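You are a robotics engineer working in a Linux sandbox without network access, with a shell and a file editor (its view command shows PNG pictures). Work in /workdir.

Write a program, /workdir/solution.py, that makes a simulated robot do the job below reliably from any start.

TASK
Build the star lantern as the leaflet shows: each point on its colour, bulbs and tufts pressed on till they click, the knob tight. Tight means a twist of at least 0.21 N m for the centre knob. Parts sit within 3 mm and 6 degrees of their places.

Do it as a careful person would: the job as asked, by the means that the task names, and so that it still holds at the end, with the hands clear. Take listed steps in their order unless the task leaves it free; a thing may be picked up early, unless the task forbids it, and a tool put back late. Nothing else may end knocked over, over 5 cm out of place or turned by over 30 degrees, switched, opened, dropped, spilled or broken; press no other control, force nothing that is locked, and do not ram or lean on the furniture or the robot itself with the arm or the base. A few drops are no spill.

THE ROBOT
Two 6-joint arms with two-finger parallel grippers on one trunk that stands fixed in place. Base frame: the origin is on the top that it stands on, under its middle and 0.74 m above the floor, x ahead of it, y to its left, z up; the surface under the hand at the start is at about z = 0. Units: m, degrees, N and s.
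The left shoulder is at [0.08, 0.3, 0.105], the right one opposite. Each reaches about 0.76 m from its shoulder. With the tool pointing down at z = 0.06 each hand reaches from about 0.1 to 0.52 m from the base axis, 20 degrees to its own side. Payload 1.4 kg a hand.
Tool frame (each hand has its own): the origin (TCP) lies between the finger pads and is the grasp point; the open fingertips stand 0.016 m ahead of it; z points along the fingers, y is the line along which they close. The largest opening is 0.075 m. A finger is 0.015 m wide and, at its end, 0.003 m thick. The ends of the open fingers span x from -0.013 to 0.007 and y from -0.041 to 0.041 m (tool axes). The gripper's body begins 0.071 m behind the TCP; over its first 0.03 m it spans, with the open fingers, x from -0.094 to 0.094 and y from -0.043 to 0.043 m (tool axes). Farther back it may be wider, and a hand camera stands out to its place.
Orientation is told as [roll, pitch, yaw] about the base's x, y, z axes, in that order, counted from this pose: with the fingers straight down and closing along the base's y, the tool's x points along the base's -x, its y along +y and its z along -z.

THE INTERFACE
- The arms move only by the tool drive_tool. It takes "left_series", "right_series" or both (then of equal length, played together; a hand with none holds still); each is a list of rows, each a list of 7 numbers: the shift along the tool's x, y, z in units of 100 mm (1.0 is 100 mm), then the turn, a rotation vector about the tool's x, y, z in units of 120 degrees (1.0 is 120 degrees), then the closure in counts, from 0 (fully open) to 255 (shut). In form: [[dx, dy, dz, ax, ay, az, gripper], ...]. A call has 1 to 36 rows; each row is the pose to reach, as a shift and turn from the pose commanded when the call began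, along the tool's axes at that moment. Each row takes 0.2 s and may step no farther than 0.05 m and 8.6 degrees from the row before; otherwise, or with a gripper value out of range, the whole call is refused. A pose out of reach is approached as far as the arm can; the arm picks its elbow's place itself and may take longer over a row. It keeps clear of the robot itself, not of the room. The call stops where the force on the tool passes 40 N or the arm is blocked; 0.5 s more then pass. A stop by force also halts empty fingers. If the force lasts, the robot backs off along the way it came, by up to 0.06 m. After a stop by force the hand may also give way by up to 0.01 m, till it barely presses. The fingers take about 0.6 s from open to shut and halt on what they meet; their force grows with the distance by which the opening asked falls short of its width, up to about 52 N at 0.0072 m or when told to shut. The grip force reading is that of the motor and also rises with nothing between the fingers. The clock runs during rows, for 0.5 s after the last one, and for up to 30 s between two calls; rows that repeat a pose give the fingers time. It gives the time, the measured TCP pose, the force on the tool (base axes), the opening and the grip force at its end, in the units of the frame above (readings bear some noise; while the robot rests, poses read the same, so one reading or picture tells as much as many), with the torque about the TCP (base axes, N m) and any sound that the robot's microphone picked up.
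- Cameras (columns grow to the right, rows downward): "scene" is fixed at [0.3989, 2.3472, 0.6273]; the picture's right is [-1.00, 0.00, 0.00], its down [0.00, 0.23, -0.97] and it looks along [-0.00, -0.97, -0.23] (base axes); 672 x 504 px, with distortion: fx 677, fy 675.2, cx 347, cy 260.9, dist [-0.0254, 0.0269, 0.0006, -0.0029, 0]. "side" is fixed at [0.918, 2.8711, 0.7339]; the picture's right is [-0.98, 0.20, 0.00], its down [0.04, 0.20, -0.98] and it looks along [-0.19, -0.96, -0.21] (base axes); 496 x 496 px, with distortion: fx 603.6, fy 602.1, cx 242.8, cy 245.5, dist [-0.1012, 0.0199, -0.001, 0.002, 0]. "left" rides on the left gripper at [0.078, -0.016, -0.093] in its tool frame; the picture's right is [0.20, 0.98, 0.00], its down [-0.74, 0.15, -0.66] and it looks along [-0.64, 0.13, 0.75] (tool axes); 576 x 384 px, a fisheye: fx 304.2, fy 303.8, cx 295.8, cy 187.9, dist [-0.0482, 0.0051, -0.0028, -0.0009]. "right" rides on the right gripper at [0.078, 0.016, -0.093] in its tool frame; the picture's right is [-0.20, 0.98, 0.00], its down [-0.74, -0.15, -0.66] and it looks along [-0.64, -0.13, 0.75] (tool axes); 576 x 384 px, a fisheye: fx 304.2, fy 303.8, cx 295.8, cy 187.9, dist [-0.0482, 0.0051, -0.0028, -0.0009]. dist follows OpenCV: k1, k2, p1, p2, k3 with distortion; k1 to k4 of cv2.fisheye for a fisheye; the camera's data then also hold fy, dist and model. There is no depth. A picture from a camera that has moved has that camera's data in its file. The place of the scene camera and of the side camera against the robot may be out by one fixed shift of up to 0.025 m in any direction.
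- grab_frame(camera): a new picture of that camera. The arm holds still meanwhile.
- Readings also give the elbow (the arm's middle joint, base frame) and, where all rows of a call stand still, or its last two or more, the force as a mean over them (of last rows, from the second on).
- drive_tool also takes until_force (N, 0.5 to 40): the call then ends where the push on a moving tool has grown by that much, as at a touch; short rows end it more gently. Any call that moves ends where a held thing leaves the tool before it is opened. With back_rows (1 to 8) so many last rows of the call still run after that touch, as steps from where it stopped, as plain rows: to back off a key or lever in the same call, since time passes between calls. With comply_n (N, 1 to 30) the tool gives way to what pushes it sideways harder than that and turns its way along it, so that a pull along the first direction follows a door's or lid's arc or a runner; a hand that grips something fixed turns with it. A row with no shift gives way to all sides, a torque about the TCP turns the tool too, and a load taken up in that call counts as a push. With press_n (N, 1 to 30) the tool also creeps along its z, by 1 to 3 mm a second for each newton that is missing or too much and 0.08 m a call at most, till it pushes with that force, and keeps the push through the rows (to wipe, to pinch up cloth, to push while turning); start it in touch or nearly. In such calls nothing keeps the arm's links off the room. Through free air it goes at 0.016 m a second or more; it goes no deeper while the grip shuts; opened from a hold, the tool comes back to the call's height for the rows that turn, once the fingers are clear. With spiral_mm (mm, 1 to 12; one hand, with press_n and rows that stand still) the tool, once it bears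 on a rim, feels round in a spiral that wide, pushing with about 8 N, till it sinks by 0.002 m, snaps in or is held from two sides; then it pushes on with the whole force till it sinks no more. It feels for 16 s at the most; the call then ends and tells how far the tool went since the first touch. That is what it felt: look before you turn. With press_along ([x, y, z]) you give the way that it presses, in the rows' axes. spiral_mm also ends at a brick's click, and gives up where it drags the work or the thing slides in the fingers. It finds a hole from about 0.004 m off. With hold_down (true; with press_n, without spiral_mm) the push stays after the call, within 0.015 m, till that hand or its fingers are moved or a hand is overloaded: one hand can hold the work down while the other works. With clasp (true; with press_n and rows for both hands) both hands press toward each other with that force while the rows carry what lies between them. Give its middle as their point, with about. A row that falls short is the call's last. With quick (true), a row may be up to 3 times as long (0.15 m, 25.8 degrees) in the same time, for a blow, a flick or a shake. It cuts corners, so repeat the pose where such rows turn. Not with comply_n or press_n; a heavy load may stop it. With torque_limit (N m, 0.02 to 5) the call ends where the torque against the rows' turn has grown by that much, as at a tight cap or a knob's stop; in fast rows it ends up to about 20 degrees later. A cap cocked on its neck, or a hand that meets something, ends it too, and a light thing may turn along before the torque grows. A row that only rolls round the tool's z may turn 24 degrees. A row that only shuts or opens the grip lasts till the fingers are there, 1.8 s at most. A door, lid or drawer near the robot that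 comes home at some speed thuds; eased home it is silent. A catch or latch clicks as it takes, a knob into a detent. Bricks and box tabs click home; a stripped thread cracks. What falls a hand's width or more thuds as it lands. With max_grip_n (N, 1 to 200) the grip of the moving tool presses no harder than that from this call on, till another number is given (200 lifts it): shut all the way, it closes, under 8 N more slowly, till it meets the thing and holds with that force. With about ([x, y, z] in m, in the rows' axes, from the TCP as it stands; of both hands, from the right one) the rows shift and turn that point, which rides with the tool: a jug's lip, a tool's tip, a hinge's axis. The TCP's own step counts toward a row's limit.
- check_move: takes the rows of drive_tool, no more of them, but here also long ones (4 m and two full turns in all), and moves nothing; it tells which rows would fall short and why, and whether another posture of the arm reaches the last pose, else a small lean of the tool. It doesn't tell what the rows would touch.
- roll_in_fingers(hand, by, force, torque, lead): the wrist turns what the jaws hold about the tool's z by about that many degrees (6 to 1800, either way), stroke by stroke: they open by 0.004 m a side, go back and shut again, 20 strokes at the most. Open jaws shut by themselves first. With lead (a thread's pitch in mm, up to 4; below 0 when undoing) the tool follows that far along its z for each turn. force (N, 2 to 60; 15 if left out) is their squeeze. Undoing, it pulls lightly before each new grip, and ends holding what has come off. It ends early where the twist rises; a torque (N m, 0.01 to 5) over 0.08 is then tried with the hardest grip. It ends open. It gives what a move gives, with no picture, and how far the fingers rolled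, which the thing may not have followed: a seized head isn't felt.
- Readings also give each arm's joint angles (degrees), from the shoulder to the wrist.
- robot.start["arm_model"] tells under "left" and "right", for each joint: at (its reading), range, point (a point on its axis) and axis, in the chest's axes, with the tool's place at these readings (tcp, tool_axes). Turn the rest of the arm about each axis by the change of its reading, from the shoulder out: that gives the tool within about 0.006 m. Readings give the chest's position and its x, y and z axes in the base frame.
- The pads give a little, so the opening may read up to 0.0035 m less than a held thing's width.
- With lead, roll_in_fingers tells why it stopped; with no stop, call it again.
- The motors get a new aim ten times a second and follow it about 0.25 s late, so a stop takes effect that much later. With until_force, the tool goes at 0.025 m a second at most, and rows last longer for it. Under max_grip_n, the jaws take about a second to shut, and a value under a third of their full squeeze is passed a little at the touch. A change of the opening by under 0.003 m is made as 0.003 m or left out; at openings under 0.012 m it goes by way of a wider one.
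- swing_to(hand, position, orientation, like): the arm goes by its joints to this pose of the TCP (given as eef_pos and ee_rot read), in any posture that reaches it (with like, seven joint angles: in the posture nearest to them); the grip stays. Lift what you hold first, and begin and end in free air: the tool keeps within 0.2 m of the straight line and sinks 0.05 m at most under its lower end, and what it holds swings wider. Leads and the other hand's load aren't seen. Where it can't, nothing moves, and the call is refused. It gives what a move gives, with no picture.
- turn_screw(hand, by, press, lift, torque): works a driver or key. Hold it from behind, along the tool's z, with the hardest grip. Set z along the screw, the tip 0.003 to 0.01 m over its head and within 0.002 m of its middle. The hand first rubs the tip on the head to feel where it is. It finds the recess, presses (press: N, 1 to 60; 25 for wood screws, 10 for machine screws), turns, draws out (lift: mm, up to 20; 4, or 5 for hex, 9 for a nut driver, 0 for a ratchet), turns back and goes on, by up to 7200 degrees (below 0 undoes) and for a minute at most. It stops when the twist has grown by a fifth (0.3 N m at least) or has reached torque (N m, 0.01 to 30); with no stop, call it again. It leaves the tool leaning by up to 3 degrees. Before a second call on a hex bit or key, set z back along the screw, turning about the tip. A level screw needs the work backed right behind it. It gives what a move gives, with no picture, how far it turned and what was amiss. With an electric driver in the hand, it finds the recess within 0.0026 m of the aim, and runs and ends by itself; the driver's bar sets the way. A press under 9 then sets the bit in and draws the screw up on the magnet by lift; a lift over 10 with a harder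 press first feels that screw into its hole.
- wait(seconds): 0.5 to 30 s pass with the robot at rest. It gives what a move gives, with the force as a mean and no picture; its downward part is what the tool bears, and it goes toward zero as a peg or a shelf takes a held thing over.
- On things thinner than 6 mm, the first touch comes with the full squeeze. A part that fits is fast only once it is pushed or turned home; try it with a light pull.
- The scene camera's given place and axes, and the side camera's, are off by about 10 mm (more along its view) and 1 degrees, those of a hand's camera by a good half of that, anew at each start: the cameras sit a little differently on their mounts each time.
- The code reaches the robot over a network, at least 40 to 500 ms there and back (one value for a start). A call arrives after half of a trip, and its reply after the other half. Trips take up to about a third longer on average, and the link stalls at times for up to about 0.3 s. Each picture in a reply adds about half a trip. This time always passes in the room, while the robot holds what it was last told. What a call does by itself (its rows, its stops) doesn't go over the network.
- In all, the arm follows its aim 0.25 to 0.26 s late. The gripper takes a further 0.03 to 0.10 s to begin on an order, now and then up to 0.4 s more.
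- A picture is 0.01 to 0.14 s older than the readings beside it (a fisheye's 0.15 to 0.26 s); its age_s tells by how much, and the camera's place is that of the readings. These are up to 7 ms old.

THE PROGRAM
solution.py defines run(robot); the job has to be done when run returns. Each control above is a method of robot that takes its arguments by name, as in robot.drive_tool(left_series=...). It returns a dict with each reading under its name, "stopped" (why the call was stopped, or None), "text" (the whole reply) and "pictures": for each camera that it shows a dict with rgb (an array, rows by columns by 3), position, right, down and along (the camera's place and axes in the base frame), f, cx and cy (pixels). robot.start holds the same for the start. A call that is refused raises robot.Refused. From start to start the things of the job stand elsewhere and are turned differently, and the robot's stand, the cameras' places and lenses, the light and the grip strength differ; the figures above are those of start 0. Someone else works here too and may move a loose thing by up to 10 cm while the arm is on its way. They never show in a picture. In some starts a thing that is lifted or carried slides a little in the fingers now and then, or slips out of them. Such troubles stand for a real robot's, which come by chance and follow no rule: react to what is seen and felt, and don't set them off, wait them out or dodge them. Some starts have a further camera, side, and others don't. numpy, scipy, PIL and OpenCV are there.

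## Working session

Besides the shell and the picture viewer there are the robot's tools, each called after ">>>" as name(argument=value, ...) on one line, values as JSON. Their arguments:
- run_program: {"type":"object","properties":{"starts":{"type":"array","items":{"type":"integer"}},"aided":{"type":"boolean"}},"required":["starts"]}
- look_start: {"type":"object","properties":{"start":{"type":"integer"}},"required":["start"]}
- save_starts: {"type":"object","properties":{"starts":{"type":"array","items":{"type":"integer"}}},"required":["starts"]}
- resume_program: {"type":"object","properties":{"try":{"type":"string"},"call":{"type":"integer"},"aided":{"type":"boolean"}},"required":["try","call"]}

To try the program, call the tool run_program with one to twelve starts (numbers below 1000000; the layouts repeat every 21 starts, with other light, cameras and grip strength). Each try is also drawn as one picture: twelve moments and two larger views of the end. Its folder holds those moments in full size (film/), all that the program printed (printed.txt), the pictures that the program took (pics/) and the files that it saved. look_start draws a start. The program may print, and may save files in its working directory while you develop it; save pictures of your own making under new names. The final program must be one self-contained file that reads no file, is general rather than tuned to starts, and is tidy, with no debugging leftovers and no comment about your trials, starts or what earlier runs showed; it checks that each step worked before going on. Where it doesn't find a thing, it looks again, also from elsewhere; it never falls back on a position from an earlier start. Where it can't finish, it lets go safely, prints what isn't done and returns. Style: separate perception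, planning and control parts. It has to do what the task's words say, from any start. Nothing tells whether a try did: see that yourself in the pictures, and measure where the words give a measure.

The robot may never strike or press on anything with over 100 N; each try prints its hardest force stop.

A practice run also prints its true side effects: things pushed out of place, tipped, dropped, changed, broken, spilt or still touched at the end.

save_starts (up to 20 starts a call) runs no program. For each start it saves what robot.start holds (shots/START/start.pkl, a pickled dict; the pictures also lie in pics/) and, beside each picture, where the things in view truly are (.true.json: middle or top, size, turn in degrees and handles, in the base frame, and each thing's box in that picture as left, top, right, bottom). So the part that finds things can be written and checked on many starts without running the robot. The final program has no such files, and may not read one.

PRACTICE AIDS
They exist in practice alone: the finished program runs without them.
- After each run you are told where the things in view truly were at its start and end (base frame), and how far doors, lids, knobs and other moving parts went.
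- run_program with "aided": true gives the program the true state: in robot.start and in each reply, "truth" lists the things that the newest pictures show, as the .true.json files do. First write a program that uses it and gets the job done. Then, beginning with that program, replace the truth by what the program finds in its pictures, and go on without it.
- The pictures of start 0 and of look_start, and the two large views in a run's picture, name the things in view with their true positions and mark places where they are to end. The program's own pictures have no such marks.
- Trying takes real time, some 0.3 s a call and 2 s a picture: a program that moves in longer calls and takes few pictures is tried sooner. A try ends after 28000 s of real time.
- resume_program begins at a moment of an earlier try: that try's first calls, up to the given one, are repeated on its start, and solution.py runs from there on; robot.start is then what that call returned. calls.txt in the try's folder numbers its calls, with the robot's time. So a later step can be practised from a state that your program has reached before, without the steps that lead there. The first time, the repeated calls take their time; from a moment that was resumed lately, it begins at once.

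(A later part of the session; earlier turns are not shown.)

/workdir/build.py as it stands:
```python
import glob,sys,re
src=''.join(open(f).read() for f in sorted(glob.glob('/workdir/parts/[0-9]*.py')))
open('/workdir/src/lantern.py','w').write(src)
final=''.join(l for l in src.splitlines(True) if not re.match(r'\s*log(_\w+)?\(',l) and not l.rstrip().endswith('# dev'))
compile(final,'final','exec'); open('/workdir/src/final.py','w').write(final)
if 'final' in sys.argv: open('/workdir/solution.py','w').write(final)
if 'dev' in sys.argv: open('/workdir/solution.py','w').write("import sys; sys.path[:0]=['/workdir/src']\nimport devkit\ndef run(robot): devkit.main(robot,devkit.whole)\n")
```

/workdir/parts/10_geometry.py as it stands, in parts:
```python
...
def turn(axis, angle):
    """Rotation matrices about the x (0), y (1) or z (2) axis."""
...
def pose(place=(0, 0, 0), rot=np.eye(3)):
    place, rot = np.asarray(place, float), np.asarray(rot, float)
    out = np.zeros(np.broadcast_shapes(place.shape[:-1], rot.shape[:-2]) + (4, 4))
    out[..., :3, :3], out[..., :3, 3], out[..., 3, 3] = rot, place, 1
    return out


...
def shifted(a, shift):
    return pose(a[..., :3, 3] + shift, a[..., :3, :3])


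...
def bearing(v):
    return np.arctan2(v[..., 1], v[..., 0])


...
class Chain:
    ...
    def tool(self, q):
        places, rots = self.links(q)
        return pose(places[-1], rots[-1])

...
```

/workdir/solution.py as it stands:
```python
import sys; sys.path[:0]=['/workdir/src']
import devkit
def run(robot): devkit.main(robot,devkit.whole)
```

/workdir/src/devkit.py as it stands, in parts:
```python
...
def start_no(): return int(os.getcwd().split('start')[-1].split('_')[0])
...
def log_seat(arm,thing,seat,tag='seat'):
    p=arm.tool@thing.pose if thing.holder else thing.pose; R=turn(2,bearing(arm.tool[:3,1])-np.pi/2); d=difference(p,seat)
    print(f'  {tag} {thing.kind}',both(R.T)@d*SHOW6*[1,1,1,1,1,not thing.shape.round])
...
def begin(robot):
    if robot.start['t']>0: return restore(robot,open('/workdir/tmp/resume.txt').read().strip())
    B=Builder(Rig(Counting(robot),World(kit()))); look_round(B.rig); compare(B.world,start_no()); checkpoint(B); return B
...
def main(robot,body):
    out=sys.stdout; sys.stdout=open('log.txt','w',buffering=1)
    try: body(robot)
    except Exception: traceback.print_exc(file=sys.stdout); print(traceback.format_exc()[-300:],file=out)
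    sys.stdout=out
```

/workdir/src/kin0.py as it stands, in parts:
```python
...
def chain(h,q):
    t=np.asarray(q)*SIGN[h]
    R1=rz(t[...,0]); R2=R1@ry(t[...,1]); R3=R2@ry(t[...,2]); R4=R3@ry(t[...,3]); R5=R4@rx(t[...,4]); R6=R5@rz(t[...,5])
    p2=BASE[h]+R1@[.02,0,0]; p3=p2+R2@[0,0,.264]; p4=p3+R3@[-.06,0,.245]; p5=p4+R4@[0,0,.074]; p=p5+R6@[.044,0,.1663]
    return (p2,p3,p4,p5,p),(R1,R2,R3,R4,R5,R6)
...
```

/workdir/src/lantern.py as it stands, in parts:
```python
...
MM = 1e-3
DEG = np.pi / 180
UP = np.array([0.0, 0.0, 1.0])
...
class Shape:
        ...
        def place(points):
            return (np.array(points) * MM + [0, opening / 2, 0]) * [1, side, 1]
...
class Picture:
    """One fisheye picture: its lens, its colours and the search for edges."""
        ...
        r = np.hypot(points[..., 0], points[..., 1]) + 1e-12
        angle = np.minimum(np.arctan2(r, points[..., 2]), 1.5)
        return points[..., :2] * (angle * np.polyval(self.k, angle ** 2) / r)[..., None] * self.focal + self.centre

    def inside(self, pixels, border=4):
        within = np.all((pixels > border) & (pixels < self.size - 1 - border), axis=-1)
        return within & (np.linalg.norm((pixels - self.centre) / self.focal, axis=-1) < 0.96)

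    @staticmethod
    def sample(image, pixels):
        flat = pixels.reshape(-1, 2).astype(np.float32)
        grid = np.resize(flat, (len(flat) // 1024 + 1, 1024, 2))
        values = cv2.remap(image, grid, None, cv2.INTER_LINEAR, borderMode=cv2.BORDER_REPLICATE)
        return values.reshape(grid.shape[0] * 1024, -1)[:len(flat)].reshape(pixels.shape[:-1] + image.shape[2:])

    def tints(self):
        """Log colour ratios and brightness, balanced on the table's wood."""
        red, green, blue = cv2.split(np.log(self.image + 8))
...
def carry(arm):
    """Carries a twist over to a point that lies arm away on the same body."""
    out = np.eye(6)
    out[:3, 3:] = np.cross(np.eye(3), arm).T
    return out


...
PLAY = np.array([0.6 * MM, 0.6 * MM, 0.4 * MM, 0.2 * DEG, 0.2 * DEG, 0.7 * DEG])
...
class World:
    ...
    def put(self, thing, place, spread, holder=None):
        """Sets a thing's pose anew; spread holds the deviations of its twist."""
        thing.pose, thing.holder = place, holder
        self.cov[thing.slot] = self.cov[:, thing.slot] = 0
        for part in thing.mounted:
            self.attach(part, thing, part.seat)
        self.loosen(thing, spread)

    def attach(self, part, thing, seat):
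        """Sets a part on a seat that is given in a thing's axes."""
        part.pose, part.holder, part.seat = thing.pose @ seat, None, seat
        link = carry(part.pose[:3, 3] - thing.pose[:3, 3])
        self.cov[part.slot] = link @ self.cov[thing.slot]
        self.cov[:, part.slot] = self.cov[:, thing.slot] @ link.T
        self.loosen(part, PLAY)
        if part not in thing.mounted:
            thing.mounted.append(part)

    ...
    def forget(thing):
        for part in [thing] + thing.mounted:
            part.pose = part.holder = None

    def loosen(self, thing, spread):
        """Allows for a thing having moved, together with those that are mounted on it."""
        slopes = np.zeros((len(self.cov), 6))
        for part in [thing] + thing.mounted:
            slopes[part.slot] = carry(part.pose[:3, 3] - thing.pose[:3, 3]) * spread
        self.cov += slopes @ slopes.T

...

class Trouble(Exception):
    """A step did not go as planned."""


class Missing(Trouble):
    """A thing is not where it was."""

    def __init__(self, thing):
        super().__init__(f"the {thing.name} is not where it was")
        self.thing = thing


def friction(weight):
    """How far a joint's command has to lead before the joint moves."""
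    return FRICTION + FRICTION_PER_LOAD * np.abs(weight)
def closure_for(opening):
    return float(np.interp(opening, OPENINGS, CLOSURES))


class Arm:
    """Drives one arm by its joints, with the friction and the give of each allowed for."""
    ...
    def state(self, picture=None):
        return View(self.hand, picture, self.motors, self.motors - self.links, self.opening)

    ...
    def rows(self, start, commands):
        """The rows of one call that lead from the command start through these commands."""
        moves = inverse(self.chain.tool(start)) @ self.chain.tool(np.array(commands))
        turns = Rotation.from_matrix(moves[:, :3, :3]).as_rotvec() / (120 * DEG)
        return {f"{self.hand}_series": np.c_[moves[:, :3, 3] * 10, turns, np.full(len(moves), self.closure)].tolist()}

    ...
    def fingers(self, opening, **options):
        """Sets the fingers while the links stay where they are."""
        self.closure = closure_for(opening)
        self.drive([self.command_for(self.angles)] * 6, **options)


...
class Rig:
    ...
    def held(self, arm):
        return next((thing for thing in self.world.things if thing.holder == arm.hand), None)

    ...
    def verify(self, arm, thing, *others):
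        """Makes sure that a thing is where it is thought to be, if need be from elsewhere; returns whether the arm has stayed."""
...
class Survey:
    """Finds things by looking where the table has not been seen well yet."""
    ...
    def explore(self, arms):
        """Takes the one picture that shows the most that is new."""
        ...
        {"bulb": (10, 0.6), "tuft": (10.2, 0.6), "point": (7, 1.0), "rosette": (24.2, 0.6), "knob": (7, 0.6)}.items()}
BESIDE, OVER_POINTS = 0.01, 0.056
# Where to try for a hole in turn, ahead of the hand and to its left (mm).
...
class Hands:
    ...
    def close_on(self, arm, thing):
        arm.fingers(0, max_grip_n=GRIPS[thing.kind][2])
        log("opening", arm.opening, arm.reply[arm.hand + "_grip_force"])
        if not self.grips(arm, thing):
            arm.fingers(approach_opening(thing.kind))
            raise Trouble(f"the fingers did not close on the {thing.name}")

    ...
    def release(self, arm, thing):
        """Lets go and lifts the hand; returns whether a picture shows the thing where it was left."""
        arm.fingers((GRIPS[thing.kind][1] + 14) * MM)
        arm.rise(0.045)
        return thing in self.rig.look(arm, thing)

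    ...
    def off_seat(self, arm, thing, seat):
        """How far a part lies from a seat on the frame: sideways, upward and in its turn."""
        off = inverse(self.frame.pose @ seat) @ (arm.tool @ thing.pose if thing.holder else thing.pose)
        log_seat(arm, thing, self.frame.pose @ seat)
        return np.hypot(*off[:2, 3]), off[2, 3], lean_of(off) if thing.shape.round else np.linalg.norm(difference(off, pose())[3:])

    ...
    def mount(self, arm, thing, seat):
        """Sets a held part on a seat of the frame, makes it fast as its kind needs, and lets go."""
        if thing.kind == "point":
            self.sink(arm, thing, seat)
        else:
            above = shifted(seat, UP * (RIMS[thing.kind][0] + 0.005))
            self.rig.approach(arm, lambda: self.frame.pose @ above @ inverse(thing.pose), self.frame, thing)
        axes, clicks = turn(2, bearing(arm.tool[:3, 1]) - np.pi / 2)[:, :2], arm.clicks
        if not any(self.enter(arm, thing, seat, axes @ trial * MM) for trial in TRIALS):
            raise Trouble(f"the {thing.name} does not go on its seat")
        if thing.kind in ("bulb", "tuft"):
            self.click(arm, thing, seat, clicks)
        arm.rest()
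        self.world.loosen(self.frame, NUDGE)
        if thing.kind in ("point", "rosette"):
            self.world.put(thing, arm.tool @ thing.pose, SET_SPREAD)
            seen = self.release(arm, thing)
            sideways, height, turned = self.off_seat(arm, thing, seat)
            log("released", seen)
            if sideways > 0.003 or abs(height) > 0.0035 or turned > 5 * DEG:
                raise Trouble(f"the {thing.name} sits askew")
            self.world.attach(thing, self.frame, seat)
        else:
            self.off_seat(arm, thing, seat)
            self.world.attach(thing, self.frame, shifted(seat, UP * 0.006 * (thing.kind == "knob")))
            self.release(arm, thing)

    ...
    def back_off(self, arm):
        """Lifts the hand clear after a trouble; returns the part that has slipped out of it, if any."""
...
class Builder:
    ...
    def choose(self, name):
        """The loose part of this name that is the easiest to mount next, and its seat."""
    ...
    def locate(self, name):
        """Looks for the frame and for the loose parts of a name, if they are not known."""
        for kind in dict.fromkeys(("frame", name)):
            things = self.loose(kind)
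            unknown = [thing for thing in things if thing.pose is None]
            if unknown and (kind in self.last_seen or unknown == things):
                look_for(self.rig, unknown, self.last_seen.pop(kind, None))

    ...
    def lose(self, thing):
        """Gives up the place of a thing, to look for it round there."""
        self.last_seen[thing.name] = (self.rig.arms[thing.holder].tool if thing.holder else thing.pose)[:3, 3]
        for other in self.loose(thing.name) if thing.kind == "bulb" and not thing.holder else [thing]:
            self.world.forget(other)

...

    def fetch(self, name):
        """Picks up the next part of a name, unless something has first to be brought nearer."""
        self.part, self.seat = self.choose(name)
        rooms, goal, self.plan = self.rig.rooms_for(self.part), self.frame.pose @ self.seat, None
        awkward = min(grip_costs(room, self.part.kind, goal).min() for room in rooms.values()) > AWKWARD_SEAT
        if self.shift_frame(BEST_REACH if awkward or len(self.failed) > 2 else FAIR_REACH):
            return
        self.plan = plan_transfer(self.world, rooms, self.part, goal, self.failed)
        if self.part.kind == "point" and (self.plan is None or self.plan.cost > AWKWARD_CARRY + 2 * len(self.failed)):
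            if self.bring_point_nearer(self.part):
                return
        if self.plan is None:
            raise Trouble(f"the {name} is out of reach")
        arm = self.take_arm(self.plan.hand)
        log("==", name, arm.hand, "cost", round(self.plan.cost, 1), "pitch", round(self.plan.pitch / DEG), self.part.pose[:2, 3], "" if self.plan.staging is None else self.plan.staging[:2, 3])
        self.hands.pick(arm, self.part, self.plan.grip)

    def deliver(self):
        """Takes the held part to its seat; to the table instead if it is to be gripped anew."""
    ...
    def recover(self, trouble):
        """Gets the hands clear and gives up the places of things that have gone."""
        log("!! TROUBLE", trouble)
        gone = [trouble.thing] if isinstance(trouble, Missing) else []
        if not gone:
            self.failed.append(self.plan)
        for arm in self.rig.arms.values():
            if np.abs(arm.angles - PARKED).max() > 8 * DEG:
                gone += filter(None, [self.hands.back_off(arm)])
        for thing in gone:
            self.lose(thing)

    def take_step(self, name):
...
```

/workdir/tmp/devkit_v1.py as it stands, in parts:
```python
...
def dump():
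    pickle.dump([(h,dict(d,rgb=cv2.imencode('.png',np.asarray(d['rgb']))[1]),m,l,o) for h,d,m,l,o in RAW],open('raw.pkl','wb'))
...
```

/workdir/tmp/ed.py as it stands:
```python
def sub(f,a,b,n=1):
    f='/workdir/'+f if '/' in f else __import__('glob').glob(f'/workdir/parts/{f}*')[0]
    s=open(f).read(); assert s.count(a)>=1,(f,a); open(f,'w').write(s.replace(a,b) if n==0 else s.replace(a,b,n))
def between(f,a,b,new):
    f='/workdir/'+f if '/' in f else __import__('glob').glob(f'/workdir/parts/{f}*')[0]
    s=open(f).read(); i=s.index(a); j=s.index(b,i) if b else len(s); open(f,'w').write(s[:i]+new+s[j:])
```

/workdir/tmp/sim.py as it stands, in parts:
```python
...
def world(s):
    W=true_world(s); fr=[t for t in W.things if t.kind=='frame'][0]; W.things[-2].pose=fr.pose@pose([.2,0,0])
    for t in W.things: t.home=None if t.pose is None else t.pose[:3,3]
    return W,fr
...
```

```bash
cd /workdir/tmp && cat > e1.py <<'EOF'
from ed import *
sub('60','''class Trouble(Exception):
    """A step did not go as planned."""


class Missing(Trouble):
    """A thing is not where it was."""

    def __init__(self, thing):
        super().__init__(f"the {thing.name} is not where it was")
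        self.thing = thing
''','''class Trouble(Exception):
    """A step did not go as planned; doubted is a thing that has to be looked for anew."""

    def __init__(self, text, doubted=None):
        super().__init__(text)
        self.doubted = doubted


class Missing(Trouble):
    """A thing is not where it was."""

    def __init__(self, thing):
        super().__init__(f"the {thing.name} is not where it was", thing)
''')
sub('68','''raise Trouble(f"the fingers did not close on the {thing.name}")''','''raise Trouble(f"the fingers did not close on the {thing.name}", thing)''')
sub('40','''    def attach(self, part, thing, seat):
        """Sets a part on a seat that is given in a thing's axes."""
        part.pose, part.holder, part.seat = thing.pose @ seat, None, seat
        link = carry(part.pose[:3, 3] - thing.pose[:3, 3])
        self.cov[part.slot] = link @ self.cov[thing.slot]
        self.cov[:, part.slot] = self.cov[:, thing.slot] @ link.T
        self.loosen(part, PLAY)
        if part not in thing.mounted:
''','''    def put_on(self, part, thing, seat, spread):
        """Sets a part's pose anew, given in a thing's axes."""
        part.pose, part.holder = thing.pose @ seat, None
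        link = carry(part.pose[:3, 3] - thing.pose[:3, 3])
        self.cov[part.slot] = link @ self.cov[thing.slot]
        self.cov[:, part.slot] = self.cov[:, thing.slot] @ link.T
        self.loosen(part, spread)

    def attach(self, part, thing, seat):
        """Takes a part to be mounted on a thing from now on."""
        self.put_on(part, thing, seat, PLAY)
        part.seat = seat
        if part not in thing.mounted:
''')
between('68','''        if thing.kind in ("point", "rosette"):
            self.world.put(thing, arm.tool''','''    @staticmethod
    def twist''','''        if thing.kind in RESTING:
            self.world.put_on(thing, self.frame, seat, REST_SPREAD)
            if not self.release(arm, thing):
                self.rig.verify(arm, thing)
        else:
            self.world.attach(thing, self.frame, shifted(seat, UP * 0.006 * (thing.kind == "knob")))
            self.release(arm, thing)

''')
sub('68','''BESIDE, OVER_POINTS''','''RESTING, REST_SPREAD = ("point", "rosette"), np.array([2.5 * MM, 2.5 * MM, 2 * MM, 1.5 * DEG, 1.5 * DEG, 3 * DEG])
BESIDE, OVER_POINTS''')
sub('70','''    def fetch(self, name):
        """Picks up the next part of a name, unless something has first to be brought nearer."""
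        self.part, self.seat = self.choose(name)
''','''    def rests_on_seat(self, part, seat):
        """Whether a part that needs no fastening has been seen at its place."""
        sideways, height, turned = self.hands.off_seat(None, part, seat)
        return part.kind in RESTING and sideways < 0.003 and abs(height) < 0.0035 and turned < 5 * DEG

    def fetch(self, name):
        """Picks up the next part of a name, unless it is at its place or something has first to be brought nearer."""
        self.part, self.seat = self.choose(name)
        if self.rests_on_seat(self.part, self.seat):
            self.world.attach(self.part, self.frame, self.seat)
            return
''')
sub('70','''        gone = [trouble.thing] if isinstance(trouble, Missing) else []
        if not gone:
''','''        gone = [trouble.doubted] if trouble.doubted else []
        if not isinstance(trouble, Missing):
''')
sub('70','''        for thing in gone:
            self.lose(thing)
''','''        for thing in dict.fromkeys(gone):
            self.lose(self.frame if thing in self.frame.mounted else thing)
''')
sub('src/devkit.py','''R=turn(2,bearing(arm.tool[:3,1])-np.pi/2); d=''','''R=turn(2,bearing(arm.tool[:3,1])-np.pi/2) if arm else np.eye(3); d=''')
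EOF
python e1.py && cd .. && python build.py dev && cat tmp/lay.py | head -30; ls runs | tail -8; ls runs/032_start25 | head -30; grep -n "TROUBLE\|TRUTH" runs/032_start32/log.txt | head
```

```text
import json, numpy as np, cv2, sys
sys.path.insert(0,'tmp')
from m import sheet
def things(s):
    T={}
    for c in ['scene','side','left','right']:
        try: d=json.load(open(f'/workdir/shots/{s}/pics/000_{c}.true.json'))
        except: continue
        for t in d['things']: T[(t['name'],tuple(t['centre']))]=t
    return list(T.values())
if __name__=='__main__':
  ims=[]
  for s in range(21):
    im=np.full((330,380,3),120,np.uint8)
    def P(x,y): return (int(190+50-y*330),int(300-x*330))
    for sy in(.3,-.3):
        cv2.circle(im,P(0.06,sy),10,(0,0,0),-1); cv2.circle(im,P(0.08,sy),int(.55*330),(90,90,90),1)
    cv2.circle(im,P(0,0),8,(0,0,0),-1)
    for t in things(s):
        x,y,_=t['centre'];n=t['name']
        col={'red':(0,0,255),'yel':(0,255,255),'gre':(0,200,0),'blu':(255,0,0),'whi':(255,255,255),'sta':(200,200,200),'lan':(200,255,255),'tin':(0,160,220),'cen':(200,0,255)}.get(n[:3],(0,0,0))
        r=int(t['size'][0]/2*330)
        if 'point' in n: r=int(0.035*330)
        cv2.circle(im,P(x,y),r,col,1 if n=='star frame' else -1)
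        a=np.radians(t['yaw'])
        if 'star' in n: cv2.line(im,P(x,y),P(x+.07*np.cos(a),y+.07*np.sin(a)),col,2)
    cv2.putText(im,str(s),(5,20),0,.7,(0,0,0),2); cv2.rectangle(im,(0,0),(379,329),(0,0,0))
    ims.append(im)
    print(s,[(t['name'][:3],t['centre'][:2],t['yaw']) for t in things(s) if 'star' in t['name'] or 'cen' in t['name']])
  cv2.imwrite('tmp/lay.png',sheet(ims,5))
029_start9
030_start1
030_start9
031_start9
032_start25
032_start31
032_start32
032_start37
calls.txt
case_0171_bulb.pkl
case_0173_bulb.pkl
case_0175_bulb.pkl
case_0253_frame.pkl
case_0330_frame.pkl
case_0496_rosette.pkl
case_0545_rosette.pkl
case_0547_rosette.pkl
case_0550_rosette.pkl
case_0552_rosette.pkl
case_0671_bluepoint.pkl
case_0671_redpoint.pkl
case_1084_yellowpoint.pkl
case_1098_yellowpoint.pkl
case_1144_yellowpoint.pkl
case_1180_redpoint.pkl
case_1206_greenpoint.pkl
case_1226_redpoint.pkl
case_1276_bluepoint.pkl
ck133.pkl
ck168.pkl
ck235.pkl
ck282.pkl
ck315.pkl
ck348.pkl
ck383.pkl
ck421.pkl
ck474.pkl
ck65.pkl
324:   TRUTH yellow star point [0.436, 0.074, 0.038] -120.0 tilt 0 [0.006, 0.069]
346:   TRUTH red star point [0.597, 0.066, 0.173] 52.0 tilt 65 [0.095, 0.252]
379:   TRUTH red star point [0.535, 0.085, 0.038] -48.0 tilt 0 [0.006, 0.069]
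433:   TRUTH white star point [0.555, 0.183, 0.038] 25.0 tilt 0 [0.006, 0.069]
514:   TRUTH blue star point [0.468, 0.232, 0.038] 96.0 tilt 0 [0.006, 0.069]
545:   TRUTH green star point [0.389, 0.342, 0.032] 63.0 tilt 0 [0.0, 0.063]
614:   TRUTH green star point [0.395, 0.165, 0.038] 168.0 tilt 0 [0.006, 0.069]
650:  !! TROUBLE stopped in row 11 (left hand): the held thing left the tool; the commanded pose is now the measured one @503
651:   TRUTH centre rosette [0.313, -0.074, 0.009] -118.0 tilt 0 [0.0, 0.018]
730:  !! TROUBLE the rosette sits askew @552
```

```bash
cd /workdir && grep -n "RESTING\|put_on\|doubted" parts/*.py | cut -c1-150; cat solution.py; echo /workdir/runs/032_start25/ck474.pkl > tmp/resume.txt
```

```text
parts/40_world.py:279:    def put_on(self, part, thing, seat, spread):
parts/40_world.py:289:        self.put_on(part, thing, seat, PLAY)
parts/60_control.py:16:    """A step did not go as planned; doubted is a thing that has to be looked for anew."""
parts/60_control.py:18:    def __init__(self, text, doubted=None):
parts/60_control.py:20:        self.doubted = doubted
parts/68_skills.py:12:RESTING, REST_SPREAD = ("point", "rosette"), np.array([2.5 * MM, 2.5 * MM, 2 * MM, 1.5 * DEG, 1.5 * DEG, 3 * DEG])
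parts/68_skills.py:212:        if thing.kind in RESTING:
parts/68_skills.py:213:            self.world.put_on(thing, self.frame, seat, REST_SPREAD)
parts/70_task.py:92:        return part.kind in RESTING and sideways < 0.003 and abs(height) < 0.0035 and turned < 5 * DEG
parts/70_task.py:144:        gone = [trouble.doubted] if trouble.doubted else []
import sys; sys.path[:0]=['/workdir/src']
import devkit
def run(robot): devkit.main(robot,devkit.whole)
```

```bash
cd /workdir && cat >> src/devkit.py <<'EOF'
DROP=[False]; DRNG=np.random.default_rng(5); LAST=[None]
_rows=Arm.rows; _drive=Arm.drive
def _r(self,start,commands):
    out=_rows(self,start,commands); rows=out[self.hand+'_series']
    if DROP[0] is True and len(rows)>7 and any(t.holder==self.hand for t in self.world.things) and sys._getframe(3).f_code.co_name=='travel':
        k=int(DRNG.integers(0,len(rows)-5)); c=closure_for(self.opening+.008)
        for r in rows[k:]: r[6]=c
        print('   DROP at row',k,'of',len(rows),self.chain.tool(commands[min(k+2,len(rows)-1)])[:3,3]); DROP[0]='done'
    return out
def _d(self,commands,**kw):
    _drive(self,commands,**kw)
    if DROP[0]=='done':
        DROP[0]=False; self.fingers(0); raise Trouble('dropped on purpose')
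EOF
cat > src/exp_drop.py <<'EOF'
from devkit import *
import devkit
DATA=[]
def body(robot):
    Arm.rows=devkit._r; Arm.drive=devkit._d
    B=begin(robot); rig=B.rig; W=B.world; DRNG.bit_generator.advance(start_no())
    for name in ['bulb']*5+['tuft']*5+['knob','rosette','yellow point','white point']:
        try:
            B.failed=[]; B.part=None
            while not (B.part and B.part.holder): B.locate('frame'); B.fetch(name)
            DROP[0]=True; B.deliver(); print('no drop?')
        except Trouble as e:
            print('!!',e); DROP[0]=False
            for arm in rig.arms.values():
                if rig.held(arm): B.hands.back_off(arm); W.forget(rig.held(arm))
    ov=Arm.view
    def view(self):
        r=self.robot.grab_frame(camera=self.hand); d=r["pictures"][self.hand]; v=self.state(Picture(d)); v.no=CALLS[0]; v.raw=(self.hand,d,v.motors,v.lag,v.opening)
        DATA.append((v.raw,r.get('truth'))); return v
    Arm.view=view
    s=Survey(rig); arms=list(rig.arms.values())
    for i in range(36):
        s.explore(arms)
        if i%12==11: s.seen*=.3
    pickle.dump((W,DATA),open('data.pkl','wb'))
    T={}
    for _,tr in DATA:
        for t in (tr.get('things') if isinstance(tr,dict) else tr): T[(t['name'],tuple(np.round(t['centre'],2)))]=t
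    for k in sorted(T): t=T[k]; print(t['name'],t['centre'],t['yaw'],'tilt',t['tilt'],t['foot_top_z'],t['size'])
EOF
cat > solution.py <<'EOF'
import sys; sys.path[:0]=['/workdir/src']
import devkit, exp_drop
def run(robot): devkit.main(robot,exp_drop.body)
EOF
python -c "
import sys; sys.path[:0]=['src']
import exp_drop"
```

```text
(no output)
```

>>> run_program(starts=[25,31], aided=true)

```text
start 25: the program ran to its end; ended at 998 s after 582 calls; force stops 0; side effects: parol white is still touched; picture: runs/033_start25/film.png
truly, at the start (base frame, m): star frame middle [0.489, 0.174, 0.039], turned -137.0 degrees; red star point middle [0.648, 0.372, 0.032], turned 53.0 degrees; yellow star point middle [0.339, -0.039, 0.032], turned -41.0 degrees; green star point middle [0.755, 0.302, 0.032], turned 54.0 degrees; blue star point middle [0.421, 0.486, 0.032], turned 47.0 degrees; white star point middle [0.294, -0.148, 0.032], turned -43.0 degrees; centre rosette middle [0.185, -0.205, 0.009], turned -138.0 degrees; lantern bulb middle [0.176, 0.214, 0.022], turned -142.0 degrees; lantern bulb middle [0.143, 0.188, 0.022], turned -142.0 degrees; lantern bulb middle [0.109, 0.162, 0.022], turned -142.0 degrees; lantern bulb middle [0.076, 0.136, 0.022], turned -142.0 degrees; tinsel tuft middle [0.303, 0.095, 0.014], turned -104.0 degrees; tinsel tuft middle [0.192, 0.057, 0.014], turned -141.0 degrees; tinsel tuft middle [0.243, 0.02, 0.014], turned -109.0 degrees; tinsel tuft middle [0.121, 0.057, 0.014], turned -144.0 degrees; tinsel tuft middle [0.111, -0.125, 0.014], turned -131.0 degrees
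truly, at the end (base frame, m): star frame middle [0.487, 0.174, 0.039], turned -137.0 degrees; red star point middle [0.648, 0.372, 0.032], turned 53.0 degrees; yellow star point middle [0.245, 0.034, 0.032], turned -130.0 degrees; green star point middle [0.755, 0.302, 0.032], turned 54.0 degrees; blue star point middle [0.51, 0.48, 0.032], turned 20.0 degrees; white star point middle [0.641, 0.044, 0.117], turned 55.0 degrees; centre rosette middle [0.483, 0.179, 0.035], turned -101.0 degrees; lantern bulb middle [0.418, 0.191, 0.03], turned -168.0 degrees; lantern bulb middle [0.475, 0.244, 0.03], turned -153.0 degrees; lantern bulb middle [0.451, 0.121, 0.03], turned 159.0 degrees; lantern bulb middle [0.077, 0.135, 0.022], turned -142.0 degrees; tinsel tuft middle [0.5, 0.045, 0.025], turned -84.0 degrees; tinsel tuft middle [0.192, 0.057, 0.014], turned -141.0 degrees; tinsel tuft middle [0.361, 0.121, 0.025], turned -113.0 degrees; tinsel tuft middle [0.548, 0.297, 0.025], turned 6.0 degrees; tinsel tuft middle [0.39, 0.277, 0.025], turned -28.0 degrees

start 31: the program ran to its end; ended at 1048 s after 579 calls; force stops 0; side effects: none; picture: runs/033_start31/film.png
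truly, at the start (base frame, m): star frame middle [0.292, 0.361, 0.039], turned -85.0 degrees; red star point middle [0.295, 0.608, 0.032], turned 95.0 degrees; yellow star point middle [0.389, 0.116, 0.032], turned -10.0 degrees; green star point middle [0.436, 0.617, 0.032], turned 87.0 degrees; blue star point middle [0.188, 0.663, 0.032], turned 97.0 degrees; white star point middle [0.424, -0.004, 0.032], turned -3.0 degrees; centre rosette middle [0.404, -0.122, 0.009], turned -119.0 degrees; lantern bulb middle [0.082, 0.134, 0.022], turned -75.0 degrees; lantern bulb middle [0.104, 0.053, 0.022], turned -75.0 degrees; lantern bulb middle [0.114, 0.013, 0.022], turned -75.0 degrees; tinsel tuft middle [0.23, 0.142, 0.014], turned -64.0 degrees; tinsel tuft middle [0.289, 0.152, 0.014], turned -87.0 degrees; tinsel tuft middle [0.221, 0.083, 0.014], turned -97.0 degrees; tinsel tuft middle [0.238, 0.013, 0.014], turned -100.0 degrees; tinsel tuft middle [0.254, -0.089, 0.014], turned -63.0 degrees; centre knob middle [0.184, 0.017, 0.011], turned -92.0 degrees
truly, at the end (base frame, m): star frame middle [0.322, 0.358, 0.039], turned -91.0 degrees; red star point middle [0.295, 0.608, 0.032], turned 95.0 degrees; yellow star point middle [0.384, 0.249, 0.033], turned -108.0 degrees; green star point middle [0.436, 0.617, 0.032], turned 87.0 degrees; blue star point middle [0.188, 0.663, 0.032], turned 97.0 degrees; white star point middle [0.343, 0.438, 0.038], turned 71.0 degrees; centre rosette middle [0.326, 0.326, 0.055], turned -12.0 degrees; lantern bulb middle [0.262, 0.32, 0.03], turned 21.0 degrees; lantern bulb middle [0.382, 0.357, 0.03], turned 15.0 degrees; lantern bulb middle [0.263, 0.398, 0.03], turned 38.0 degrees; lantern bulb middle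 [0.335, 0.295, 0.03], turned 17.0 degrees; tinsel tuft middle [0.181, 0.36, 0.025], turned 41.0 degrees; tinsel tuft middle [0.424, 0.278, 0.025], turned -63.0 degrees; tinsel tuft middle [0.276, 0.487, 0.025], turned 8.0 degrees; tinsel tuft middle [0.272, 0.23, 0.025], turned -28.0 degrees; tinsel tuft middle [0.426, 0.436, 0.025], turned 17.0 degrees
drop.py", line 23, in body
    s.explore(arms)
    ~~~~~~~~~^^^^^^
  File "/workdir/src/lantern.py", line 1822, in explore
    return self.take(arm)
           ~~~~~~~~~^^^^^
  File "/workdir/src/lantern.py", line 1799, in take
    raise Missing(frame)
lantern.Missing: the frame is not where it was
```

```bash
cd /workdir && for s in 25 31; do echo == $s; grep -v "^   fit\|^  miss\|^    trim\|^  seat\|^  dipped\|pressed\|slide?\|opening\|grip off\|held \|heard" runs/033_start$s/log.txt | cut -c1-170 | tail -75; done
```

```text
== 25
  == bulb right cost 2.10 pitch 35 [0.11 0.16]  @143
  STOP stopped in row 4 (right hand): the arm was blocked; the commanded pose is now the measured one 
no drop?
  == bulb left cost 2.10 pitch 35 [ 0.14 -0.2 ]  @182
!! the fingers did not close on the bulb
  == bulb left cost 2.10 pitch 35 [ 0.14 -0.2 ]  @198
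!! the fingers did not close on the bulb
  == tuft left cost 0.80 pitch 10 [0.24 0.02]  @213
no drop?
  == tuft left cost 0.80 pitch 10 [ 0.11 -0.13]  @249
no drop?
  == tuft left cost 1.00 pitch 20 [0.3  0.09]  @289
no drop?
  == tuft left cost 1.80 pitch 20 [0.12 0.05]  @326
no drop?
!! the tuft is out of reach
  == knob right cost 6.40 pitch 30 [ 0.05 -0.08] [0.27 0.11] @377
  set down 0.0697 1.12 
no drop?
  == rosette left cost 3.00 pitch 45 [ 0.18 -0.21]  @400
no drop?
  == yellow point left cost 2.50 pitch 20 [ 0.32 -0.03]  @457
!! something is in the way of the yellow point
  == white point left cost 0.70 pitch 25 [ 0.28 -0.14]  @486
   TRUTH yellow star point [0.412, 0.105, 0.046] -131.0 tilt 14 [0.0, 0.093]
  SHORT [-0.79  2.6  -4.38  1.79 -0.5  -0.48] 
!! something is in the way of the white point
blue star point [0.409, 0.492, 0.032] 58.0 tilt 0 [0.0, 0.063] [0.126, 0.079, 0.063]
blue star point [0.421, 0.486, 0.032] 47.0 tilt 0 [0.0, 0.063] [0.126, 0.079, 0.063]
blue star point [0.461, 0.535, 0.032] 71.0 tilt 0 [0.0, 0.063] [0.126, 0.079, 0.063]
blue star point [0.51, 0.48, 0.032] 20.0 tilt 0 [0.0, 0.063] [0.126, 0.079, 0.063]
centre rosette [0.483, 0.179, 0.035] -101.0 tilt 0 [0.026, 0.044] [0.088, 0.084, 0.018]
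green star point [0.755, 0.302, 0.032] 54.0 tilt 0 [0.0, 0.063] [0.126, 0.079, 0.063]
lantern bulb [0.044, 0.11, 0.022] -142.0 tilt 0 [0.006, 0.038] [0.018, 0.018, 0.032]
lantern bulb [0.077, 0.135, 0.022] -142.0 tilt 0 [0.006, 0.038] [0.018, 0.018, 0.032]
lantern bulb [0.418, 0.191, 0.03] -168.0 tilt 0 [0.014, 0.046] [0.018, 0.018, 0.032]
lantern bulb [0.451, 0.121, 0.03] 159.0 tilt 0 [0.014, 0.046] [0.018, 0.018, 0.032]
lantern bulb [0.475, 0.244, 0.03] -153.0 tilt 0 [0.014, 0.046] [0.018, 0.018, 0.032]
red star point [0.648, 0.372, 0.032] 53.0 tilt 0 [0.0, 0.063] [0.126, 0.079, 0.063]
star frame [0.487, 0.174, 0.039] -137.0 tilt 0 [-0.001, 0.078] [0.299, 0.301, 0.079]
tinsel tuft [0.192, 0.057, 0.014] -141.0 tilt 0 [0.0, 0.029] [0.027, 0.027, 0.028]
tinsel tuft [0.361, 0.121, 0.025] -113.0 tilt 0 [0.011, 0.04] [0.027, 0.027, 0.028]
tinsel tuft [0.39, 0.277, 0.025] -28.0 tilt 0 [0.011, 0.04] [0.027, 0.027, 0.028]
tinsel tuft [0.5, 0.045, 0.025] -84.0 tilt 0 [0.011, 0.04] [0.027, 0.027, 0.028]
tinsel tuft [0.548, 0.297, 0.025] 6.0 tilt 0 [0.011, 0.04] [0.027, 0.027, 0.028]
white star point [-0.012, 0.475, 0.096] 41.0 tilt 76 [0.016, 0.175] [0.126, 0.079, 0.063]
white star point [0.11, 0.479, 0.1] 49.0 tilt 68 [0.026, 0.174] [0.126, 0.079, 0.063]
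white star point [0.13, 0.496, 0.092] -16.0 tilt 65 [0.011, 0.173] [0.126, 0.079, 0.063]
white star point [0.134, 0.507, 0.16] -9.0 tilt 66 [0.08, 0.241] [0.126, 0.079, 0.063]
white star point [0.178, 0.201, 0.096] 138.0 tilt 63 [0.015, 0.176] [0.126, 0.079, 0.063]
white star point [0.175, 0.563, 0.125] 10.0 tilt 76 [0.047, 0.204] [0.126, 0.079, 0.063]
white star point [0.176, 0.563, 0.126] 10.0 tilt 76 [0.048, 0.204] [0.126, 0.079, 0.063]
white star point [0.19, 0.443, 0.08] -18.0 tilt 46 [0.005, 0.155] [0.126, 0.079, 0.063]
white star point [0.271, 0.492, 0.109] 153.0 tilt 63 [0.03, 0.188] [0.126, 0.079, 0.063]
white star point [0.294, 0.011, 0.092] -114.0 tilt 28 [0.032, 0.153] [0.126, 0.079, 0.063]
white star point [0.301, 0.431, 0.117] -176.0 tilt 74 [0.038, 0.196] [0.126, 0.079, 0.063]
white star point [0.308, 0.665, 0.101] 3.0 tilt 83 [0.025, 0.177] [0.126, 0.079, 0.063]
white star point [0.308, 0.666, 0.101] 3.0 tilt 83 [0.025, 0.177] [0.126, 0.079, 0.063]
white star point [0.366, 0.476, 0.124] -9.0 tilt 37 [0.061, 0.186] [0.126, 0.079, 0.063]
white star point [0.388, 0.663, 0.102] -7.0 tilt 49 [0.027, 0.178] [0.126, 0.079, 0.063]
white star point [0.418, 0.386, 0.125] 129.0 tilt 81 [0.056, 0.194] [0.126, 0.079, 0.063]
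white star point [0.452, 0.589, 0.112] 98.0 tilt 48 [0.041, 0.183] [0.126, 0.079, 0.063]
white star point [0.459, 0.048, 0.12] 177.0 tilt 89 [0.05, 0.191] [0.126, 0.079, 0.063]
white star point [0.478, 0.489, 0.084] 172.0 tilt 71 [0.004, 0.164] [0.126, 0.079, 0.063]
white star point [0.534, 0.653, 0.178] 4.0 tilt 55 [0.127, 0.228] [0.126, 0.079, 0.063]
white star point [0.568, 0.424, 0.135] 103.0 tilt 65 [0.058, 0.213] [0.126, 0.079, 0.063]
white star point [0.588, 0.32, 0.146] -56.0 tilt 74 [0.067, 0.226] [0.126, 0.079, 0.063]
white star point [0.603, 0.216, 0.176] 139.0 tilt 85 [0.109, 0.243] [0.126, 0.079, 0.063]
white star point [0.625, 0.257, 0.147] 56.0 tilt 76 [0.069, 0.224] [0.126, 0.079, 0.063]
white star point [0.641, 0.044, 0.117] 55.0 tilt 68 [0.039, 0.195] [0.126, 0.079, 0.063]
white star point [0.667, 0.493, 0.114] 78.0 tilt 85 [0.043, 0.184] [0.126, 0.079, 0.063]
white star point [0.709, 0.41, 0.125] 116.0 tilt 65 [0.048, 0.202] [0.126, 0.079, 0.063]
yellow star point [0.245, 0.034, 0.032] -130.0 tilt 0 [0.0, 0.063] [0.126, 0.079, 0.063]
yellow star point [0.237, 0.044, 0.04] -133.0 tilt 42 [-0.024, 0.105] [0.126, 0.079, 0.063]
yellow star point [0.411, 0.104, 0.047] -131.0 tilt 15 [0.0, 0.093] [0.126, 0.079, 0.063]
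== 31
   find frame 1 views  False
   find frame 1 views  True
   find leaflet 1 views  False
   find leaflet 1 views  True
   find red point 21 views  True
   find white point 21 views  False
   find blue point 21 views  True
   find green point 21 views  True
   find yellow point 21 views  True
   find rosette 21 views  True
   find knob 21 views  True
   find tuft 21 views  True
   find bulb 21 views  True
   find white point 24 views  False
   find white point 24 views  False
   find white point 24 views  True
SURVEY leaflet [0.23 0.01] -3, red  2, whit 2, blue 1, gree 2, yell 1, rose 4, knob 1, tuft 2, tuft 4, tuft 3, tuft 2, tuft 2, bulb 999, bulb 999, bulb 999, bulb 999, bul
checkpoint 76 left 18 cpu 35
  == bulb left cost 1.90 pitch 15 [0.1  0.08]  @77
no drop?
  == bulb left cost 2.00 pitch 10 [ 0.13 -0.04]  @119
no drop?
  == bulb left cost 2.20 pitch 10 [0.08 0.13]  @156
no drop?
  == bulb left cost 2.60 pitch 20 [0.11 0.04]  @193
no drop?
  == bulb left cost 2.70 pitch 5 [0.12 0.  ]  @238
no drop?
  == tuft left cost 0.70 pitch 15 [ 0.26 -0.1 ]  @271
no drop?
  == tuft left cost 0.70 pitch 15 [0.29 0.14]  @298
no drop?
  == tuft left cost 0.70 pitch 10 [0.22 0.07]  @325
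no drop?
  == tuft left cost 0.80 pitch 10 [0.24 0.  ]  @356
no drop?
  == slide left [0.29 0.35] [40. -0.  0.] @390
   TRUTH star frame [0.324, 0.359, 0.039] -91.0 tilt 0 [-0.001, 0.078]
   find frame 1 views [array([0.32, 0.35])] True
  == tuft left cost 2.00 pitch -5 [0.23 0.13]  @405
no drop?
  == knob left cost 0.90 pitch 10 [0.19 0.01]  @441
  risen 4.75 
no drop?
  == rosette left cost 2.90 pitch 25 [ 0.41 -0.13]  @479
!! something is in the way of the rosette
  == yellow point left cost 0.50 pitch 10 [0.37 0.11]  @498
   TRUTH centre rosette [0.338, 0.331, 0.057] -58.0 tilt 75 [0.011, 0.103]
   TRUTH yellow star point [0.349, 0.267, 0.061] -88.0 tilt 37 [-0.009, 0.131]
   TRUTH centre rosette [0.326, 0.326, 0.055] -17.0 tilt 76 [-0.001, 0.11]
!! the yellow point catches on the way down
  == white point left cost 0.30 pitch 15 [ 0.41 -0.01]  @520
   TRUTH yellow star point [0.384, 0.249, 0.033] -108.0 tilt 140 [-0.028, 0.094]
   TRUTH white star point [0.343, 0.438, 0.038] 71.0 tilt 0 [0.006, 0.069]
no drop?
Traceback (most recent call last):
  File "/workdir/src/devkit.py", line 111, in main
    try: body(robot)
         ~~~~^^^^^^^
  File "/workdir/src/exp_drop.py", line 23, in body
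    s.explore(arms)
    ~~~~~~~~~^^^^^^
  File "/workdir/src/lantern.py", line 1822, in explore
    return self.take(arm)
           ~~~~~~~~~^^^^^
  File "/workdir/src/lantern.py", line 1799, in take
    raise Missing(frame)
lantern.Missing: the frame is not where it was
```

```bash
cd /workdir && head -30 runs/033_start25/log.txt | cut -c1-260; grep -n "@182" -A42 runs/033_start25/log.txt | cut -c1-150; grep -c . runs/033_start25/calls.txt
```

```text
   find frame 1 views  False
   find frame 1 views  True
   find leaflet 1 views  True
   fit #6 frame good1 m0.86 t0.99 n969 [ 0.8  -5.95 -0.39  1.51 -1.15  0.06]
   fit #8 frame good1 m0.87 t0.99 n969 [ 2.19 -1.   -1.47 -0.    0.31  0.36]
   fit #11 frame good1 m0.89 t0.99 n941 [ 0.9  -0.07 -1.08  0.07  0.06  0.18]
   fit #13 frame good1 m0.89 t0.99 n859 [-0.05  0.04  0.18 -0.02  0.01 -0.01]
   fit #15 frame good1 m0.89 t0.99 n824 [ 0.26 -0.28 -0.49  0.02  0.02 -0.02]
   fit #18 frame good1 m0.87 t0.97 n903 [-3.32  5.36  5.33 -0.52 -0.94  1.11]
   fit #20 frame good1 m0.89 t0.98 n584 [ 0.87 -2.26 -1.81  0.18 -0.08  0.21]
   fit #22 frame good1 m0.89 t0.96 n885 [-1.37 -0.05  0.21 -0.05 -0.2  -0.17]
   fit #24 frame good1 m0.89 t0.95 n1079 [-1.18 -1.62  0.03  0.11  0.04 -0.15]
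   fit #26 frame good1 m0.92 t0.98 n625 [-0.1   0.28 -0.28 -0.03 -0.05 -0.03]
   fit #15 leaflet good1 m0.80 t0.84 n55 [ 0.44 -0.59 -0.6  -2.37  0.35  0.03]
   fit #20 leaflet good1 m0.79 t0.84 n77 [-0.39  0.18  0.15 -0.   -0.02 -0.99]
   fit #2 leaflet good1 m0.67 t0.76 n90 [15.93 -0.56  8.16  2.17 -0.42 -2.05]
   fit #18 leaflet good1 m0.56 t0.61 n43 [-0.95  1.27  1.33 -0.16 -0.17  0.36]
   fit #24 leaflet good1 m1.00 t0.95 n42 [ -5.37  40.73 -23.03 -10.6   -1.38   1.52]
   fit #6 leaflet good1 m0.77 t0.90 n75 [ 2.83 -1.29 -3.29  0.74 -0.5   0.16]
   fit #13 leaflet good1 m0.88 t0.90 n40 [-1.31  2.26 -0.98 -0.11 -0.37  0.3 ]
   fit #8 leaflet good1 m0.70 t0.84 n44 [ 1.42  6.53  5.39 -0.11 -0.44  0.51]
   fit #31 frame good1 m0.83 t0.99 n914 [ 1.03  0.13 -0.25 -0.03  0.07 -0.03]
   find red point 21 views  True
   find white point 21 views  False
   find blue point 21 views  False
   find green point 21 views  True
   find yellow point 21 views  True
   find rosette 21 views  True
   find knob 21 views  True
   find tuft 21 views  True
176:  == bulb left cost 2.10 pitch 35 [ 0.14 -0.2 ]  @182
177-   fit #184 bulb good0 m0.45 t0.83 n47 [ 4.99 -4.78  0.95 -0.95  0.29  0.06]
178-   fit #186 frame good1 m0.88 t0.96 n687 [ 1.47 -1.15 -0.98  0.04  0.1  -0.02]
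179-   fit #186 bulb good1 m0.81 t0.52 n47 [ 2.68 -0.59  7.63 -0.49 -0.09  0.35]
180-   fit #189 bulb good1 m0.67 t0.74 n46 [ 4.07 -3.79 -0.12 -4.75 -2.4  -5.82]
181-   fit #191 bulb good0 m0.24 t0.36 n46 [-0.5   0.12 -1.28 -0.35  0.43  1.82]
182-  miss 2.70 
183-    trim [-0.61  0.35  0.  ] [-0.    0.05 -0.07 -0.19  0.47 -0.08] [ 0.05  0.    0.    0.   -0.08 -0.04  0.    0.01  0.03] 
184-    trim [-0.35 -0.15  0.  ] [-0.01  0.    0.02 -0.22 -0.03 -0.01] [ 0.03  0.    0.    0.   -0.08 -0.04  0.   -0.01  0.01] 
185-   fit #194 bulb good0 m0.21 t0.35 n47 [-0.31  0.95 -5.68 -1.45  0.16  0.33]
186-  miss 0.71 
187-   fit #196 bulb good0 m0.35 t0.36 n46 [-0.25  0.48 -5.37 -2.52  0.04  0.07]
188-  grip off [-0.19  0.39  1.13  0.26  1.12  0.5 ] 
189-  opening 0.0000 9.50 
190-!! the fingers did not close on the bulb
191-  seat bulb [-386.95 -321.74   -8.47    0.12    0.06    0.  ]
192-  == bulb left cost 2.10 pitch 35 [ 0.14 -0.2 ]  @198
193-   fit #200 bulb good1 m0.60 t0.77 n47 [-0.26 -2.    1.95 -0.15 -0.29  0.67]
194-   fit #202 bulb good1 m0.63 t0.81 n49 [ 1.74 -2.99  3.69 -2.26 -0.7  -6.73]
195-   fit #204 bulb good0 m0.28 t0.34 n47 [ 0.88 -2.77  5.04 -2.59  0.11 -2.57]
196-  miss 2.77 
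197-    trim [-0.66  0.26  0.  ] [ 0.07  0.01  0.14 -0.46  0.39 -0.07] [-0.1   0.    0.    0.   -0.08 -0.08  0.   -0.03  0.01] 
198-    trim [-0.35  0.    0.  ] [ 0.   -0.   -0.01  0.04  0.02 -0.  ] [-0.09  0.   -0.01  0.   -0.08 -0.08  0.   -0.09  0.01] 
199-    trim [-0.39  0.    0.  ] [ 0.09  0.   -0.02 -0.01  0.11  0.  ] [-0.08  0.   -0.09  0.   -0.08 -0.08  0.   -0.16  0.01] 
200-    trim [-0.35  0.17  0.  ] [-0.02  0.   -0.07 -0.22 -0.   -0.06] [-0.03  0.   -0.09  0.   -0.08 -0.05  0.   -0.17  0.01] 
201-   fit #209 bulb good0 m0.28 t0.43 n46 [-0.43 -0.07  1.07  0.72  0.23  0.58]
202-  miss 0.37 
203-   fit #211 bulb good0 m0.28 t0.42 n46 [ 0.01  0.36 -2.71 -0.92 -0.13 -0.18]
204-  grip off [ 0.36 -0.12  1.17  0.03  0.94  0.27] 
205-  opening 0.0000 0.1000 
206-!! the fingers did not close on the bulb
207-  seat tuft [-118.03 -101.33  -11.78    0.04    0.2     0.  ]
208-  == tuft left cost 0.80 pitch 10 [0.24 0.02]  @213
209-   fit #215 frame good1 m0.92 t0.97 n788 [-0.05  0.51  0.22 -0.05 -0.03 -0.  ]
210-   fit #215 tuft good1 m0.88 t0.97 n51 [-0.54  0.15 -1.51  0.    0.52  0.61]
211-   fit #217 frame good1 m0.93 t0.98 n632 [-0.43  0.07  0.26 -0.   -0.07 -0.02]
212-   fit #217 tuft good1 m0.84 t0.95 n51 [-0.    0.29 -1.17 -0.22  0.62  0.82]
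213-   fit #219 frame good1 m0.90 t0.96 n523 [-0.05  0.07 -0.04 -0.02  0.   -0.01]
214-   fit #219 tuft good1 m0.86 t0.92 n50 [-0.54  0.26 -0.48  0.75  0.5   0.16]
215-  miss 2.95 
216-    trim [-0.61  0.39  0.  ] [ 0.08  0.01  0.04 -0.62  0.6   0.08] [-0.03  0.    0.    0.   -0.08 -0.1   0.   -0.15  0.01] 
217-   fit #221 frame good1 m0.92 t0.94 n523 [ 0.12  0.02  0.03 -0.01  0.   -0.01]
218-   fit #221 tuft good1 m0.84 t0.92 n50 [-0.31  0.26 -0.08  1.68  0.05 -0.34]
582
```

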